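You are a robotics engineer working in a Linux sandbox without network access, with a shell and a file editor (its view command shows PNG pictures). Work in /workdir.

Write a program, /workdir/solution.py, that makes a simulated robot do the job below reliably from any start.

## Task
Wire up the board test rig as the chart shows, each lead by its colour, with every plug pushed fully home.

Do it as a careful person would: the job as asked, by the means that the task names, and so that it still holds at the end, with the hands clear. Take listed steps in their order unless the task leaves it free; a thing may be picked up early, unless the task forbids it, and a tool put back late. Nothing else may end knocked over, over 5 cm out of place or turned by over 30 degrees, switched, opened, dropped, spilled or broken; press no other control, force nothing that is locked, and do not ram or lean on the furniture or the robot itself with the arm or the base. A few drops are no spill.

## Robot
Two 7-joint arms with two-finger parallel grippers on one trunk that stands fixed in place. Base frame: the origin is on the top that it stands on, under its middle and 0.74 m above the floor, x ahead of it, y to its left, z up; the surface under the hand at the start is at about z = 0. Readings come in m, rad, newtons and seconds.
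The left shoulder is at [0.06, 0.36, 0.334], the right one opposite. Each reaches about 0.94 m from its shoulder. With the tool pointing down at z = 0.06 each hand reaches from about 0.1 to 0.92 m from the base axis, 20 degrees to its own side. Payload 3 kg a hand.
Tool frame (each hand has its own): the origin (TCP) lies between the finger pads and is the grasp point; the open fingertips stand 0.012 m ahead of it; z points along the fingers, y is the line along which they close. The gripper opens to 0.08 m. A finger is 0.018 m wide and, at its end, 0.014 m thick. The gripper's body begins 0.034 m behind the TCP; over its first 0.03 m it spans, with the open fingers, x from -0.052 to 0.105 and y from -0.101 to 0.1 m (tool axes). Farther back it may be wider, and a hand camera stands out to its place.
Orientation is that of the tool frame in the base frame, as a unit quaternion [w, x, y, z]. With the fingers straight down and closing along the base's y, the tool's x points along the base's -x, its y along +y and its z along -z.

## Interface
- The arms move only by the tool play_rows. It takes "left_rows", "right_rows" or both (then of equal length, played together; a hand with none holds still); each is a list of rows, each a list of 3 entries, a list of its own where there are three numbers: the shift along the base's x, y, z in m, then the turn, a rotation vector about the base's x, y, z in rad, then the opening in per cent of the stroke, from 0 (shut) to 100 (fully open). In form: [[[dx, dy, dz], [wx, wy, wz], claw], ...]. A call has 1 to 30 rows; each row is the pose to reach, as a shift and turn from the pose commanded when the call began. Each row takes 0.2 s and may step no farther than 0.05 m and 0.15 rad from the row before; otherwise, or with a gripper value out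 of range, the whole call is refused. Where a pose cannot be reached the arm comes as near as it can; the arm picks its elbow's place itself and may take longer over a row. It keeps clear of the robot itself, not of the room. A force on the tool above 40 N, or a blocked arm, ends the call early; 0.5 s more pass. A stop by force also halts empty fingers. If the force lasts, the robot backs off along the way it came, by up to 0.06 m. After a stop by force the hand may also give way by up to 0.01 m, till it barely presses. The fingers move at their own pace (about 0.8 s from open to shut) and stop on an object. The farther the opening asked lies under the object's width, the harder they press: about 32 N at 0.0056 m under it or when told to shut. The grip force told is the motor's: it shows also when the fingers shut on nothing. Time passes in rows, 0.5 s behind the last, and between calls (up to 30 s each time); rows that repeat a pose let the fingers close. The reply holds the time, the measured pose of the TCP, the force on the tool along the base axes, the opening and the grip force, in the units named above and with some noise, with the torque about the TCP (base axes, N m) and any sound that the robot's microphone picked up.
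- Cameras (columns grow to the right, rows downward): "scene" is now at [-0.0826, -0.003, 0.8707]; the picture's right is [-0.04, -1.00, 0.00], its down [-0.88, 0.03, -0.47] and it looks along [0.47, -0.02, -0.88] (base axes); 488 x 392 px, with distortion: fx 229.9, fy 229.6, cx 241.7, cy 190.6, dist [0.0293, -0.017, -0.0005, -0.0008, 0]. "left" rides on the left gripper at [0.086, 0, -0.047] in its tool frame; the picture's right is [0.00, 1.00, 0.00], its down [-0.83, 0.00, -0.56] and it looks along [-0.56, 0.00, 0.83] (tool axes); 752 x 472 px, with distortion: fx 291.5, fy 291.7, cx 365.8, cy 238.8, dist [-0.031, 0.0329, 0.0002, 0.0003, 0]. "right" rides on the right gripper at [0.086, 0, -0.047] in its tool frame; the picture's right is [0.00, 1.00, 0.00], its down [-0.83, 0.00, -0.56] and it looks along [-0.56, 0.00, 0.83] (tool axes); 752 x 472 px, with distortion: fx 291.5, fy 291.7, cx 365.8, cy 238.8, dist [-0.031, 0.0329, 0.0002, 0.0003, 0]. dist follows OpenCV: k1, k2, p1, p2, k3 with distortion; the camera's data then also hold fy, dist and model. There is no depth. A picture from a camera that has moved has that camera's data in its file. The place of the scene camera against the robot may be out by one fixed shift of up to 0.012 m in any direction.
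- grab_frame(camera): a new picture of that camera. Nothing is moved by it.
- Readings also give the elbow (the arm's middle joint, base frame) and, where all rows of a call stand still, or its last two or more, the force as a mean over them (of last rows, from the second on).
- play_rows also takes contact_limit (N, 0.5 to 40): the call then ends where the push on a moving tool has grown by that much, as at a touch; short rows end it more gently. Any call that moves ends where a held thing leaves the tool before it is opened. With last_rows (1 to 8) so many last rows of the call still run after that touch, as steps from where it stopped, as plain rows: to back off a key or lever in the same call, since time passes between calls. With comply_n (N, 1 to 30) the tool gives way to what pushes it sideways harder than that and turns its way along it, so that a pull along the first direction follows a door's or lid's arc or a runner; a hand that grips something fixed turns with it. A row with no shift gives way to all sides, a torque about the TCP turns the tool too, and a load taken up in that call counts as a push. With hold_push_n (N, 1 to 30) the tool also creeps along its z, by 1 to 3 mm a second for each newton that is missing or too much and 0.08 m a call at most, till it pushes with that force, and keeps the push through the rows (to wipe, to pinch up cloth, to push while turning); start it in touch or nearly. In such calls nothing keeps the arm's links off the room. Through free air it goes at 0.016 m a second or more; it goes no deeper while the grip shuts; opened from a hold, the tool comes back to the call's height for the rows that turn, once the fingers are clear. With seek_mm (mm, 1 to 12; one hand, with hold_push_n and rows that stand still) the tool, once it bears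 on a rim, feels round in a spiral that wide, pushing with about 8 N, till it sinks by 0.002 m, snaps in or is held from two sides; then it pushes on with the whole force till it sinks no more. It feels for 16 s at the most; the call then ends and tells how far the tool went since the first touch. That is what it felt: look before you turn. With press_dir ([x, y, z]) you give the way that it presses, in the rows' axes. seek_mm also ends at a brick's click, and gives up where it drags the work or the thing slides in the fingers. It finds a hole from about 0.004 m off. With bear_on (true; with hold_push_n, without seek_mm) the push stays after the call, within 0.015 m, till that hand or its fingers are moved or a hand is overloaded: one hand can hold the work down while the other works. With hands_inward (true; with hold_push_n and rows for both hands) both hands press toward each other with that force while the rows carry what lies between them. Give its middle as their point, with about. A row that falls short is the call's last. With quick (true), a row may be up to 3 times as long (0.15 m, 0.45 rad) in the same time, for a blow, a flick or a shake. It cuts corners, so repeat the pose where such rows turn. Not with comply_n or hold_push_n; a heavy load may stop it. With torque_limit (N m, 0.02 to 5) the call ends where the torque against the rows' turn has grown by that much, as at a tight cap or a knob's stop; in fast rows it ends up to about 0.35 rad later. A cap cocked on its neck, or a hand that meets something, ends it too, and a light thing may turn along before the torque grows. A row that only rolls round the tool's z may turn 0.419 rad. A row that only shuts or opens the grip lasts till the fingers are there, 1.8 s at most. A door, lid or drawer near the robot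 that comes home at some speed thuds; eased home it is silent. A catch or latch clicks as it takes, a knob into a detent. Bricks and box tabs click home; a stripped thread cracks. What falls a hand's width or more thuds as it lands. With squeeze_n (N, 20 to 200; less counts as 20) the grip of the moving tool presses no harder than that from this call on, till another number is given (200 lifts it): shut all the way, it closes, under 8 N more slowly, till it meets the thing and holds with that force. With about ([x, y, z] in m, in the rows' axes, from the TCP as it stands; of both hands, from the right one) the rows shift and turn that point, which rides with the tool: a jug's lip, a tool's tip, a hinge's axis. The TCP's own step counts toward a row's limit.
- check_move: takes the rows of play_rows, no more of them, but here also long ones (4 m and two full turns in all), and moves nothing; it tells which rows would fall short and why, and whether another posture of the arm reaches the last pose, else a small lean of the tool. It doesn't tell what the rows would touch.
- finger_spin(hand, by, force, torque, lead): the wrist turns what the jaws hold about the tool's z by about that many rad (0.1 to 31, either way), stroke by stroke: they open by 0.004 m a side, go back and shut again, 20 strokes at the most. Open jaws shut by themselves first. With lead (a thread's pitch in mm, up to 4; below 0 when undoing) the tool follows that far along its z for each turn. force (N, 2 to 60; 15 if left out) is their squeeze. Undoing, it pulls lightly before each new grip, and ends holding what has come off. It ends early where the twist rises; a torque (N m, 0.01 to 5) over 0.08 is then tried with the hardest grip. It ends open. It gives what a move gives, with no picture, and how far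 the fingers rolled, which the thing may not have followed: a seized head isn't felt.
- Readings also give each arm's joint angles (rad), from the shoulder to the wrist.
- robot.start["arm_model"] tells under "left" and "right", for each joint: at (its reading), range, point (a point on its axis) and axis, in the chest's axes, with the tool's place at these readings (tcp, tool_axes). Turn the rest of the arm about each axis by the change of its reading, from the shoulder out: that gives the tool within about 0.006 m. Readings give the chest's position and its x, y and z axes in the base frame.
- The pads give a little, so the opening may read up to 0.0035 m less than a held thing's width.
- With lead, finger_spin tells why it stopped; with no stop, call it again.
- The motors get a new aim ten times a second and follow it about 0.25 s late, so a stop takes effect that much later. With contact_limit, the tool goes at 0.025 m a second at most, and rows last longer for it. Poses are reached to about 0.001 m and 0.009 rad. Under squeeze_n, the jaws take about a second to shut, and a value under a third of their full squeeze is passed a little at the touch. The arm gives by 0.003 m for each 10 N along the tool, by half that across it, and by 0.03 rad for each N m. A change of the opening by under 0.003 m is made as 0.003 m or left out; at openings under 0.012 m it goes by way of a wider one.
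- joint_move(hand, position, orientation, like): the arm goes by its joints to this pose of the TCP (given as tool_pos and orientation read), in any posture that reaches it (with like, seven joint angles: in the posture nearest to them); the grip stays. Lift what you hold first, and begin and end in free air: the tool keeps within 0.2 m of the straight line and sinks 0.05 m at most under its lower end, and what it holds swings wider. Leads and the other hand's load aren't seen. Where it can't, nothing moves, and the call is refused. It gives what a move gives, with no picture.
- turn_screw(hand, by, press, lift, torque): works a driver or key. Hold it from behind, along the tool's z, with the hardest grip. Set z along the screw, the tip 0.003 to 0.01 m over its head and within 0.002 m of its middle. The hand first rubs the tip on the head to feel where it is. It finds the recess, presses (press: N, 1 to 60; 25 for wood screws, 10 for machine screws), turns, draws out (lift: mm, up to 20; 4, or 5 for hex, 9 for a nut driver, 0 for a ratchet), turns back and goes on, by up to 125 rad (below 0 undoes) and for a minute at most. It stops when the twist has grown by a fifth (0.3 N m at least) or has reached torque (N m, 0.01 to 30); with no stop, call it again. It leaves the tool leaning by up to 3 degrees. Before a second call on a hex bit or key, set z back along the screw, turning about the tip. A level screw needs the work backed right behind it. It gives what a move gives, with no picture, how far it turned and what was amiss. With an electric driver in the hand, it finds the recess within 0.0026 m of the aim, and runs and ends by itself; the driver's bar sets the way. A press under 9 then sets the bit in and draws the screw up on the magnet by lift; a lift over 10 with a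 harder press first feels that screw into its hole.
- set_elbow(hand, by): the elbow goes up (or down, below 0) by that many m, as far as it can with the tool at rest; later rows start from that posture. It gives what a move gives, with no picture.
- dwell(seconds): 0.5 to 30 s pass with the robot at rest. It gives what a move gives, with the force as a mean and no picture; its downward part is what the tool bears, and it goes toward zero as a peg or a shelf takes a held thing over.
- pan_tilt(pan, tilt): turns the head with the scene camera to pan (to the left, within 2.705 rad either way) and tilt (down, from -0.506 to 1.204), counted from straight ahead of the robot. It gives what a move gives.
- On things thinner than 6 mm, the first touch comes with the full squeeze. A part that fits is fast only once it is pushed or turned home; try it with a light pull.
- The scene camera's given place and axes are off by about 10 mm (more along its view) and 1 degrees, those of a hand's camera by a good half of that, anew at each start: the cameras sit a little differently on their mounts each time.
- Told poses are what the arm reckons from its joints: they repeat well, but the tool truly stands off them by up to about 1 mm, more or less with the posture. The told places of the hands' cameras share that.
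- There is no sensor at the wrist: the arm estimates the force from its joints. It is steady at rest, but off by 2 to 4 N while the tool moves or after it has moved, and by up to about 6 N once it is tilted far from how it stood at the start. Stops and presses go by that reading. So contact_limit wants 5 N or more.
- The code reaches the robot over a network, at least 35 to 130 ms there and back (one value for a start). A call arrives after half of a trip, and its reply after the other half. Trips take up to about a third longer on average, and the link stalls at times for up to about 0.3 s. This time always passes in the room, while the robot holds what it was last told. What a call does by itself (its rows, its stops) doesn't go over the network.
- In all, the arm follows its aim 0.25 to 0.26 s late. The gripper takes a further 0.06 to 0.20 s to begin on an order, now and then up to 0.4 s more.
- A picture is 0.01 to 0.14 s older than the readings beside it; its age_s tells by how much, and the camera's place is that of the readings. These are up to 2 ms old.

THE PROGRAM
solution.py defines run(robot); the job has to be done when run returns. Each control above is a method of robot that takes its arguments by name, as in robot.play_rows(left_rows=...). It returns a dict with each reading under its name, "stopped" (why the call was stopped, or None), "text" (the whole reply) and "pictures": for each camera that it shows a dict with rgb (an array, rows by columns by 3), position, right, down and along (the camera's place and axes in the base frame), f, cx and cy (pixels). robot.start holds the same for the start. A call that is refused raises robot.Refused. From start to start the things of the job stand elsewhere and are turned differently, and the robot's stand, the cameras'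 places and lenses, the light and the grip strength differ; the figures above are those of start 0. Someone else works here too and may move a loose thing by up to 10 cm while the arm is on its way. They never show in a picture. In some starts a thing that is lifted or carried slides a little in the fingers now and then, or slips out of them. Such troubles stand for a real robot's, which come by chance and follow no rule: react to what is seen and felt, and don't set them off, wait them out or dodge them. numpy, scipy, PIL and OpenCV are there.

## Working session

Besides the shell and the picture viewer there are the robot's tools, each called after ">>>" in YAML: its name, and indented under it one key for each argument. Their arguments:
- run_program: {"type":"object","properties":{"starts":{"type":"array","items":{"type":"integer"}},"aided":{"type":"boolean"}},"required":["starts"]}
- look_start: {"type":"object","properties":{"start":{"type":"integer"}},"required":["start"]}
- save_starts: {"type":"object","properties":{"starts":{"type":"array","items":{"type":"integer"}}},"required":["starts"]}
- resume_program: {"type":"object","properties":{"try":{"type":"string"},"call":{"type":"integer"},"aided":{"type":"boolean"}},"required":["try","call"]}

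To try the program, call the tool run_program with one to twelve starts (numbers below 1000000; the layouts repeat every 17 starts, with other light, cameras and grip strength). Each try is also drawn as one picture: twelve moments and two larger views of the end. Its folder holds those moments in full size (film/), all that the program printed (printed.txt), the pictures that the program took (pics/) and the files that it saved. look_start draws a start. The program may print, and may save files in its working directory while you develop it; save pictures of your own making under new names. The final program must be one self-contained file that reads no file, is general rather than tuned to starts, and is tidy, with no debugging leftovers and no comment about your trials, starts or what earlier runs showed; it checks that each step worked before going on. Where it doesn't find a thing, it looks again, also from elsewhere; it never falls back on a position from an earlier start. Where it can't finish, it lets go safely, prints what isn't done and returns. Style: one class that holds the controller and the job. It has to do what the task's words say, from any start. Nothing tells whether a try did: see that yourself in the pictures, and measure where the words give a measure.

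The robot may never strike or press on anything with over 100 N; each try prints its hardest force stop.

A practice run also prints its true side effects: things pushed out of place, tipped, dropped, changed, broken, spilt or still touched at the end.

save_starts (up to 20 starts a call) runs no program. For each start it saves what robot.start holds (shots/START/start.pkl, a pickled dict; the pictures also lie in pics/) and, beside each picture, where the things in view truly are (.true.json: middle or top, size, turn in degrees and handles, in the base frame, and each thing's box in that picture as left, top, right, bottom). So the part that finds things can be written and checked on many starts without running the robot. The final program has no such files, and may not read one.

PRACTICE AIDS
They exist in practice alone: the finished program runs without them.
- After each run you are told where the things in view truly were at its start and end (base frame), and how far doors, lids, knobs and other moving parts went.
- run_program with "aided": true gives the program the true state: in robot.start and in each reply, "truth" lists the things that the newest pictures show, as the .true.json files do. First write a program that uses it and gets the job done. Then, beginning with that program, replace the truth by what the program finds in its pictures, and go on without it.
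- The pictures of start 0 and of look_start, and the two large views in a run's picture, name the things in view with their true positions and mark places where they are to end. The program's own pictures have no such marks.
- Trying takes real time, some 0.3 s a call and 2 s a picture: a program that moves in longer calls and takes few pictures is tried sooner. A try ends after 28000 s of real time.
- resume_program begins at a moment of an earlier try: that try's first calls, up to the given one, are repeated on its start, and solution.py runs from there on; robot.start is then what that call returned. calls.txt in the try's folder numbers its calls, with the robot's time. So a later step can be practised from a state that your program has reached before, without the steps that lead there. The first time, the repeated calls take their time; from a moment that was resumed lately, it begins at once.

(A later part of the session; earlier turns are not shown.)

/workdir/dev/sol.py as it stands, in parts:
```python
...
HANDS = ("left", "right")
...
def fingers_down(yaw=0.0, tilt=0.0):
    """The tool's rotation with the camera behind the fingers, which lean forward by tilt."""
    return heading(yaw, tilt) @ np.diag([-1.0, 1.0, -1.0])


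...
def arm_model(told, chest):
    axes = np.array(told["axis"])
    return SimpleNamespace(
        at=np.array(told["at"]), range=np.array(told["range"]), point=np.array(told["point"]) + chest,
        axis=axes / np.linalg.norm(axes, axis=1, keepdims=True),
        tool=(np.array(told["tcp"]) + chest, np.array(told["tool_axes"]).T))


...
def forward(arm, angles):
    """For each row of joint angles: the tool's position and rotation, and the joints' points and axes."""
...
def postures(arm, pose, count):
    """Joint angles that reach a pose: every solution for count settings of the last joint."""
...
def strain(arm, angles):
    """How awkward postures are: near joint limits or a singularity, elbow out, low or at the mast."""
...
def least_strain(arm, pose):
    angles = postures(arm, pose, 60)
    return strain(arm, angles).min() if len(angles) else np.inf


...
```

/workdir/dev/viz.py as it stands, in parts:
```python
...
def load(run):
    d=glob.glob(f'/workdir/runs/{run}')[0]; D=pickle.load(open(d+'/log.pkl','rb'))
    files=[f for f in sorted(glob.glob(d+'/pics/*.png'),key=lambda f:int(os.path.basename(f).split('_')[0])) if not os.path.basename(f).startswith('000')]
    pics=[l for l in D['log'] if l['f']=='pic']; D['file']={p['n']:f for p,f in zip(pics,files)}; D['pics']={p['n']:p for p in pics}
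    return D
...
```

View /tmp/m1.png

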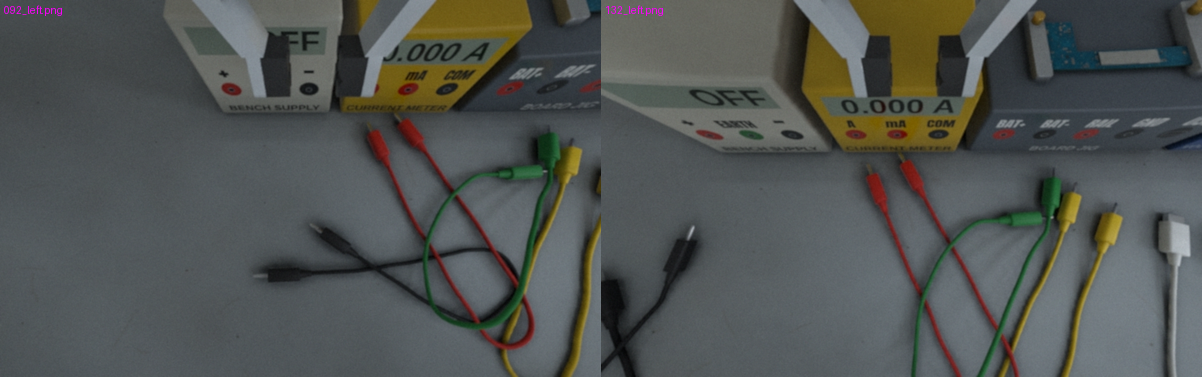

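```bash
cd /workdir; python3 - <<'E'
import glob,cv2,numpy as np
rows=[]
for s in (8,12,3):
    fs=[f for f in sorted(glob.glob(f'runs/011_start{s}/pics/*scene.png')) if '/000' not in f]
    fs=fs[1::2] if len(fs)>6 else fs
    rows.append(np.hstack([cv2.resize(cv2.imread(f),None,fx=.6,fy=.6) for f in fs[:5]]))
cv2.imwrite('/tmp/m.png',np.vstack(rows))
E
```

```text
(no output)
```

View /tmp/m.png

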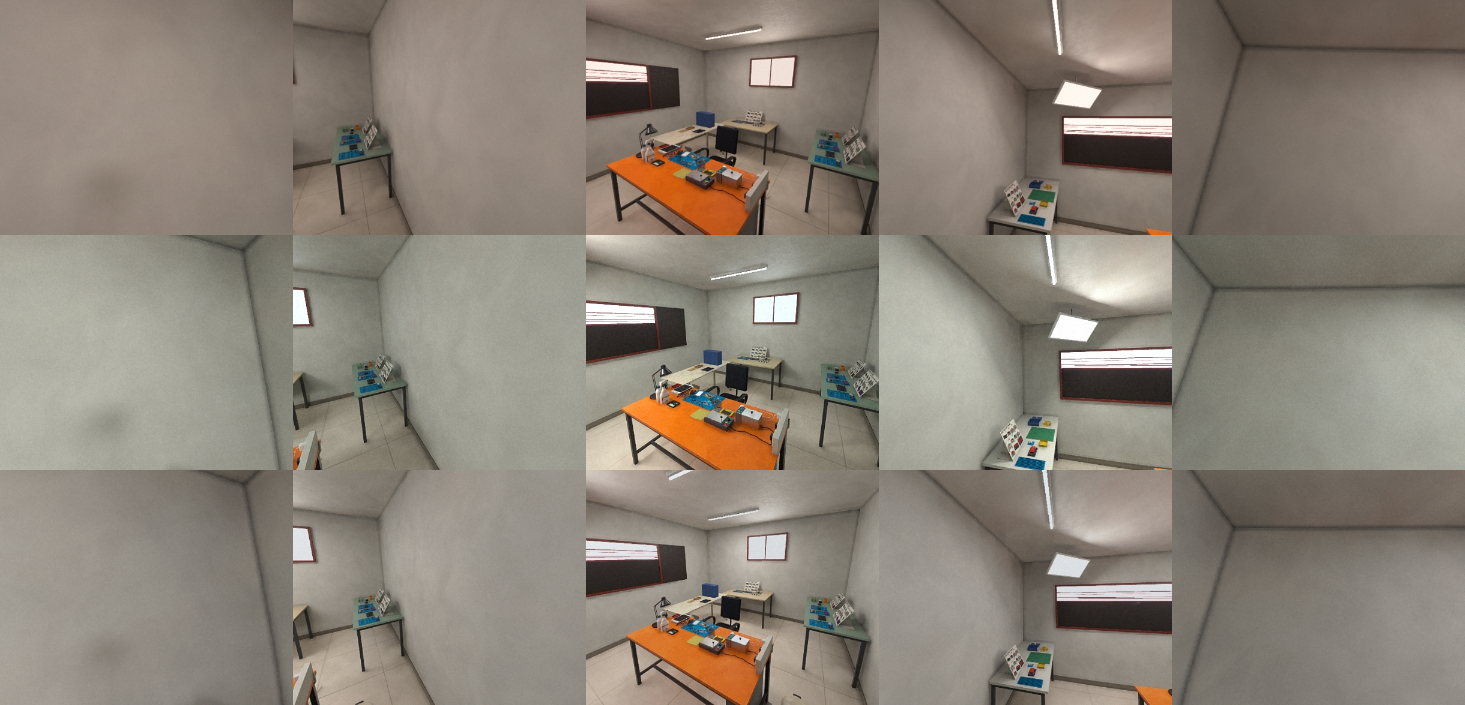

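```bash
cd /workdir; awk '/#54[7-9]|#55[0-9]|#56[0-1] /' runs/009_start14/notes.txt | cut -c1-130; cat > /tmp/a.py <<'E'
import sys,time; sys.path.insert(0,'/workdir/dev')
from viz import *
np.set_printoptions(precision=2,suppress=True,linewidth=200)
st=pickle.load(open('/workdir/shots/0/start.pkl','rb'))
arms={h:arm_model(st['arm_model'][h],np.array(st['chest position'])) for h in HANDS}
for h in HANDS:
  for p in ((0.22,0.33,0.78),):
    pose=(np.array(p)*[1,1 if h=='left' else -1,1],fingers_down(0,0.8)); a=postures(arms[h],pose,120); s=strain(arms[h],a); el=forward(arms[h],a)[2][:,3]
    ok=np.argsort(s+100*np.maximum(0.3-abs(el[:,1]),0)**2)[:2]; print(h,a[ok],s[ok],el[ok])
t=time.time()
yaws=(-2.8,-2.5,-2.2,-1.9,1.9,2.2,2.5,2.8)
print(yaws)
for h in HANDS:
  for y in (-0.3,-0.15,0,0.15,0.3):
    print(h,y,*[np.array([min(99,least_strain(arms[h],(np.array([x,y,z]),fingers_down(yaw,tilt)))) for yaw in yaws]).round(0).astype(int) for x,z,tilt in ((0.33,0.45,0.5),(0.22,0.27,0.3),(0.22,0.27,0.7))])
print((time.time()-t)/240)
E
python3 /tmp/a.py
```

```text
   #547 joint r t851  -> [342.3 -17.2 135. ] F [ 0.1 -0.6 -0.6] g21.1 q [ 2.5  0.7 -1.4  2.6  1.1  0.6  0. ]   
   #548 play_ r t852 [ -0.2   0.2 -75.2] -> [342.2 -17.4  59.2] F [ 1.  -0.7 -0.3] g0.0 q    
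   #549 play_ r t854 [-17.3  42.    0.8] -> [324.3  25.8  61. ] F [ 1.9 -1.6 -0.2] g0.0 q    
   #550 play_ r t856 [  0.6  -1.2 -33. ] -> [325.3  23.9  28. ] F [ 0.6 -1.1  0.4] g0.0 q    
   #551 play_ r t858 [ 16.8 -40.9   0. ] -> [341.2 -12.3  28.4] F [1.9 4.5 0.1] g0.0 q   STOP stopped in row 9 (right hand): the f
   #552 play_ r t861 [0. 0. 0.] -> [341.3  -6.4  29.1] F [ 3.3 11.8  0.2] g19.1 q    
   #553 play_ r t862 [  0.8 -10.6 -15.3] -> [341.7  -4.8  28.3] F [ 2.2 10.1 -0.5] g20.3 q   STOP stopped in row 3 (right hand): t
   #554 play_ r t864 [  0.    0.  106.7] -> [340.7  -0.2  66.7] F [ 3.1  6.7 -3.2] g21.1 q   STOP stopped in row 8 (right hand): t
   #555 play_ r t865 [ 0.   0.  -1.7] -> [340.7  -0.9  65.4] F [ 2.1  7.1 -2.9] g21.1 q    
   #556 play_ r t866 [-7.5 39.3  0.6] -> [340.2   6.5  65. ] F [ 2.  11.1 -4.4] g41.0 q   STOP stopped in row 1 (right hand): the 
   #557 play_ r t868 [ 0.  0. 70.] -> [339.3  11.4  78.9] F [ 2.6  8.7 -5.2] g41.0 q   STOP stopped in row 4 (right hand): the for
   #558 play_ r t868 [  0.    0.  -13.9] -> [339.3   9.   65.2] F [ 1.2  4.3 -0.7] g41.3 q    
   #559 play_ r t870 [-8.3 39.1  1.2] -> [331.5  47.5  67.1] F [ 0.6 -2.  -0.9] g41.7 q    
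   #560 play_ r t874 [ 0.   0.  67.9] -> [331.7  47.6 133.3] F [ 1.2  1.4 -5.2] g41.7 q    
   #561 joint r t875  -> [376.3  23.8 129.2] F [  0.8  16.2 -14.3] g41.3 q [ 2.   0.6 -1.2  2.2  0.9  1.   0.1]  STOP stopped (rig
left [[ 0.01 -1.18  0.05  1.96  0.01  1.56  0.06]
 [-0.06 -1.18  0.06  1.96  0.07  1.56  0.01]] [4.44 4.78] [[-0.2   0.36  0.53]
 [-0.2   0.34  0.53]]
right [[ 0.01 -1.18  0.05  1.96  0.01  1.56  0.06]
 [-0.06 -1.18  0.06  1.96  0.06  1.56  0.01]] [4.44 4.77] [[-0.2  -0.36  0.53]
 [-0.2  -0.34  0.53]]
(-2.8, -2.5, -2.2, -1.9, 1.9, 2.2, 2.5, 2.8)
left -0.3 [ 1  0  0  0 99 99 99 99] [0 0 0 0 0 0 0 0] [ 0  0  0  0 99 99 99  0]
left -0.15 [0 0 0 0 0 0 0 0] [0 1 0 0 0 0 0 0] [0 0 0 0 0 0 0 0]
left 0 [0 0 0 0 1 1 0 0] [1 2 2 2 0 0 0 0] [0 1 3 4 0 0 0 0]
left 0.15 [0 0 0 0 2 3 2 0] [ 4  4  7 10  7  6  4  3] [ 1  3  4 99  2  1  1  1]
left 0.3 [0 0 0 0 0 1 1 1] [ 7  9 33 99 15  9 15 10] [1 1 4 8 6 6 5 4]
right -0.3 [1 1 1 0 0 0 0 0] [10 15  9 15 99 33  9  7] [4 5 6 6 8 4 1 1]
right -0.15 [0 2 3 2 0 0 0 0] [ 3  4  6  7 10  7  4  4] [ 1  1  1  2 99  4  3  1]
right 0 [0 0 1 1 0 0 0 0] [0 0 0 0 2 2 2 1] [0 0 0 0 4 2 1 0]
right 0.15 [0 0 0 0 0 0 0 0] [0 0 0 0 0 0 1 0] [0 0 0 0 0 0 0 0]
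right 0.3 [99 99 99 99  0  0  0  1] [0 0 0 0 0 0 0 0] [ 0 99 99 99  0  0  0  0]
0.002278110384941101
```

```bash
cd /workdir; tail -22 runs/009_start2/notes.txt | cut -c1-170; awk '/#(5[8-9]|6[0-6]) /' runs/009_start2/notes.txt | cut -c1-130; python3 - <<'E'
import sys; sys.path.insert(0,'/workdir/dev')
from viz import *
D=load('009_start2'); print(D['rigs']['left'][0]*1000,D['rigs']['right'][0]*1000)
last={}
for n,p in D['pics'].items():
    for t in p['truth'] or []:
        if 'plug' in t['name'] and abs(t['centre'][2]-0.04)<0.004 and t['centre'][0]>0.445:
            k=(t['name'][:5],round(t['centre'][1]/0.03)); v=(round(t['centre'][0]*1000,1),round(t['centre'][1]*1000,1),round(t['centre'][2]*1000,1),t['yaw'],t['tilt'])
            if last.get(k)!=v: print(n,k[0],v); last[k]=v
E
```

```text
= socket_offset [ 0.  -0.3  0.2]
= aim [470.1 188.8  40.2] e[0.  0.  0.1]
  truth [(array([458., -32.,  40.]), 180.0, 90), (array([428., 171.,  68.]), 179.0, 88)]
> push_home (<black [355.5 140.2   5.7] yaw 41 c1.59>, [470.1 188.8  40.2] e[0.  0.  0.1], [-14.   -0.1  19.9] e[ 179.7  -24.3 -179.9])
   #534 play_ l t946 [ 3.2 17.3 -4. ] -> [426.4 187.7  76.8] F [-1.2 -2.9 -0.1] g10.9 q    
   #535 play_ l t947 [  1.7   1.  -24.2] -> [427.7 189.4  52.3] F [-1.4 -0.8  2.2] g10.9 q    
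   #536 play_ l t948 [ 2.4 -0.7  0.3] -> [430.1 189.   53.4] F [-1.9 -1.9  2.3] g10.9 q    
   #537 play_ l t951 [10.5  0.   0. ] -> [440.5 189.   53.4] F [-3.8 -2.1  2.8] g10.9 q    
   #538 play_ l t954 [9.6 0.  0. ] -> [447.5 189.   53.4] F [-12.2   0.3   3.4] g10.9 q    
   #539 play_ l t956 [2.7 0.  0. ] -> [449.8 189.1  53.3] F [-16.3  -1.6   4. ] g10.9 q    
   #540 play_ l t957 [1.5 0.  0. ] -> [450.2 189.1  53.4] F [-18.8  -1.8   4.1] g10.9 q    
   #541 play_ l t958 [1.5 0.  0. ] -> [450.5 189.1  53.3] F [-24.   -1.2   4. ] g10.9 q    
   #542 play_ l t960 [1.5 0.  0. ] -> [450.7 188.9  52.9] F [-26.5  -0.5   3.5] g10.9 q    
   #543 play_ l t961 [1.5 0.  0. ] -> [451.2 188.9  52.7] F [-30.6  -2.1   4.8] g10.9 q    
   #544 play_ l t963 [1.5 0.  0. ] -> [452.6 188.9  53. ] F [-32.6  -1.9   4.6] g10.9 q    
   #545 play_ l t964 [1.5 0.  0. ] -> [453.8 189.   53.6] F [-32.5  -1.3   4.8] g10.9 q    
   #546 play_ l t966 [1.5 0.  0. ] -> [454.9 189.1  53.9] F [-36.5  -0.8   6.8] g10.9 q    
   #547 play_ l t968 [0. 0. 0.] -> [454.  189.1  54. ] F [-2.8 -1.6  0.9] g20.5 q    
   #548 play_ l t969 [-12.  -0.  30.] -> [451.5 188.5  82.8] F [-0.9 -2.  -1.3] g20.5 q    
   #549 play_ l t972 [ 0.   0.  52.2] -> [451.5 188.8 135.1] F [-0.4 -0.8  0.3] g20.5 q    
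   #550 joint l t974  -> [457.5 304.1 281.1] F [ 0.2 -2.3  1.4] g20.5 q [ 2.   0.9 -2.   2.5  0.8  1.3 -0.5]   
   #551 joint l t975  -> [460.3 350.4 340.2] F [-0.6 -0.8 -0.4] g20.5 q [ 1.8  0.7 -2.   2.3  0.5  1.6 -0.5]   
   #58 play_ l t99 [ 3.3 18.3 -4.7] -> [ 431.3 -306.7   73.5] F [ 1.3 -2.7 -0.4] g14.9 q    
   #59 play_ l t100 [  2.4   0.4 -23.9] -> [ 434.3 -306.6   50.4] F [-1.3 -2.9  1. ] g14.9 q    
   #60 play_ l t101 [ 1.4  0.3 -0.8] -> [ 435.7 -306.2   48.7] F [-0.5 -1.2  0.5] g14.9 q    
   #61 play_ l t104 [10.5  0.   0. ] -> [ 443.8 -306.7   49.7] F [-5.6 -1.3  3.1] g14.9 q    
   #62 play_ l t106 [6.9 0.  0. ] -> [ 448.4 -307.1   49.7] F [-11.9   2.4   2.1] g14.9 q  snap  
   #63 play_ l t108 [0. 0. 0.] -> [ 448.6 -307.1   49.7] F [-0.5 -1.7 -1.2] g25.1 q    
   #64 play_ l t110 [-12.  -0.  30.] -> [ 440.6 -305.9   78.3] F [-0.5 -1.6  0.7] g25.1 q    
   #65 play_ l t112 [ 0.   0.  56.7] -> [ 441.3 -306.2  136.2] F [-1.5 -1.   1.6] g25.1 q    
   #66 joint l t116  -> [451.4  58.6 249.2] F [ 0.8 -1.9  1.3] g25.1 q [ 2.2  0.5 -1.7  2.3  0.6  1.   0.2]   
[470.4 -68.    0. ] [470.3 -67.5   0. ]
69 white (454.0, -307.0, 40.0, -90.0, 91)
97 white (455.0, -140.0, 40.0, -91.0, 89)
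97 white (454.0, -307.0, 40.0, -91.0, 91)
123 red t (458.0, 261.0, 40.0, -90.0, 89)
135 red t (458.0, 261.0, 40.0, -90.0, 90)
149 red t (458.0, 133.0, 40.0, -90.0, 90)
177 green (457.0, -235.0, 40.0, -89.0, 91)
177 white (455.0, -140.0, 40.0, -90.0, 90)
189 green (457.0, -235.0, 40.0, -90.0, 90)
189 white (455.0, -140.0, 40.0, -89.0, 90)
189 white (454.0, -307.0, 40.0, -92.0, 91)
199 green (457.0, -104.0, 40.0, -90.0, 90)
199 white (454.0, -306.0, 40.0, -92.0, 91)
214 green (457.0, -104.0, 40.0, -89.0, 90)
225 yello (457.0, 61.0, 40.0, -90.0, 90)
246 green (457.0, -104.0, 40.0, -91.0, 90)
246 green (457.0, -235.0, 40.0, -91.0, 90)
246 white (454.0, -139.0, 41.0, -95.0, 86)
246 white (452.0, -303.0, 41.0, -101.0, 87)
259 green (457.0, -104.0, 40.0, -90.0, 90)
276 green (457.0, -235.0, 40.0, -90.0, 90)
336 yello (457.0, 4.0, 40.0, -89.0, 89)
366 green (457.0, -104.0, 40.0, -90.0, 91)
366 yello (457.0, 4.0, 40.0, -89.0, 90)
382 white (454.0, -139.0, 41.0, -94.0, 87)
382 white (452.0, -303.0, 40.0, -101.0, 90)
488 yello (457.0, 4.0, 40.0, -90.0, 90)
518 black (458.0, -32.0, 40.0, 90.0, 90)
```

```bash
cd /workdir; for r in runs/00[6-9]*; do python3 - $r <<'E'
import sys,re
t=open(sys.argv[1]+'/notes.txt').read().split('> push_home')[1:]
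out=[]
for p in t:
    p=re.split(r'\n> ',p)[0]
    out.append('S' if 'snap' in p else ('x' if '!!' in p else 'NOSNAP'))
print(sys.argv[1],''.join(out))
E
done; python3 - <<'E'
import sys; sys.path.insert(0,'/workdir/dev')
from viz import *
D=load('009_start2'); a=cv2.imread(D['file'][533])[::-1,::-1]; b=cv2.imread('/workdir/runs/009_start2/film.png')[600:,640:]
cv2.imwrite('/tmp/m.png',np.hstack([np.clip(a[:400]*1.5,0,255).astype(np.uint8),b[:400]]))
E
```

```text
runs/006_start0 SSSS
runs/006_start2 
runs/007_start0 
runs/007_start2 
runs/007_start5 
runs/008_start0 SSSSSSSSS
runs/008_start2 SSSSSSSS
runs/008_start5 SSSSSSSSSSS
runs/009_start0 SSSSSSNOSNAPSSSSS
runs/009_start12 SSSSSSSSSSxSS
runs/009_start14 SSSSSSSSS
runs/009_start2 SSSSSSSxxSSSSNOSNAP
runs/009_start5 SSSSSSSSSSSS
```

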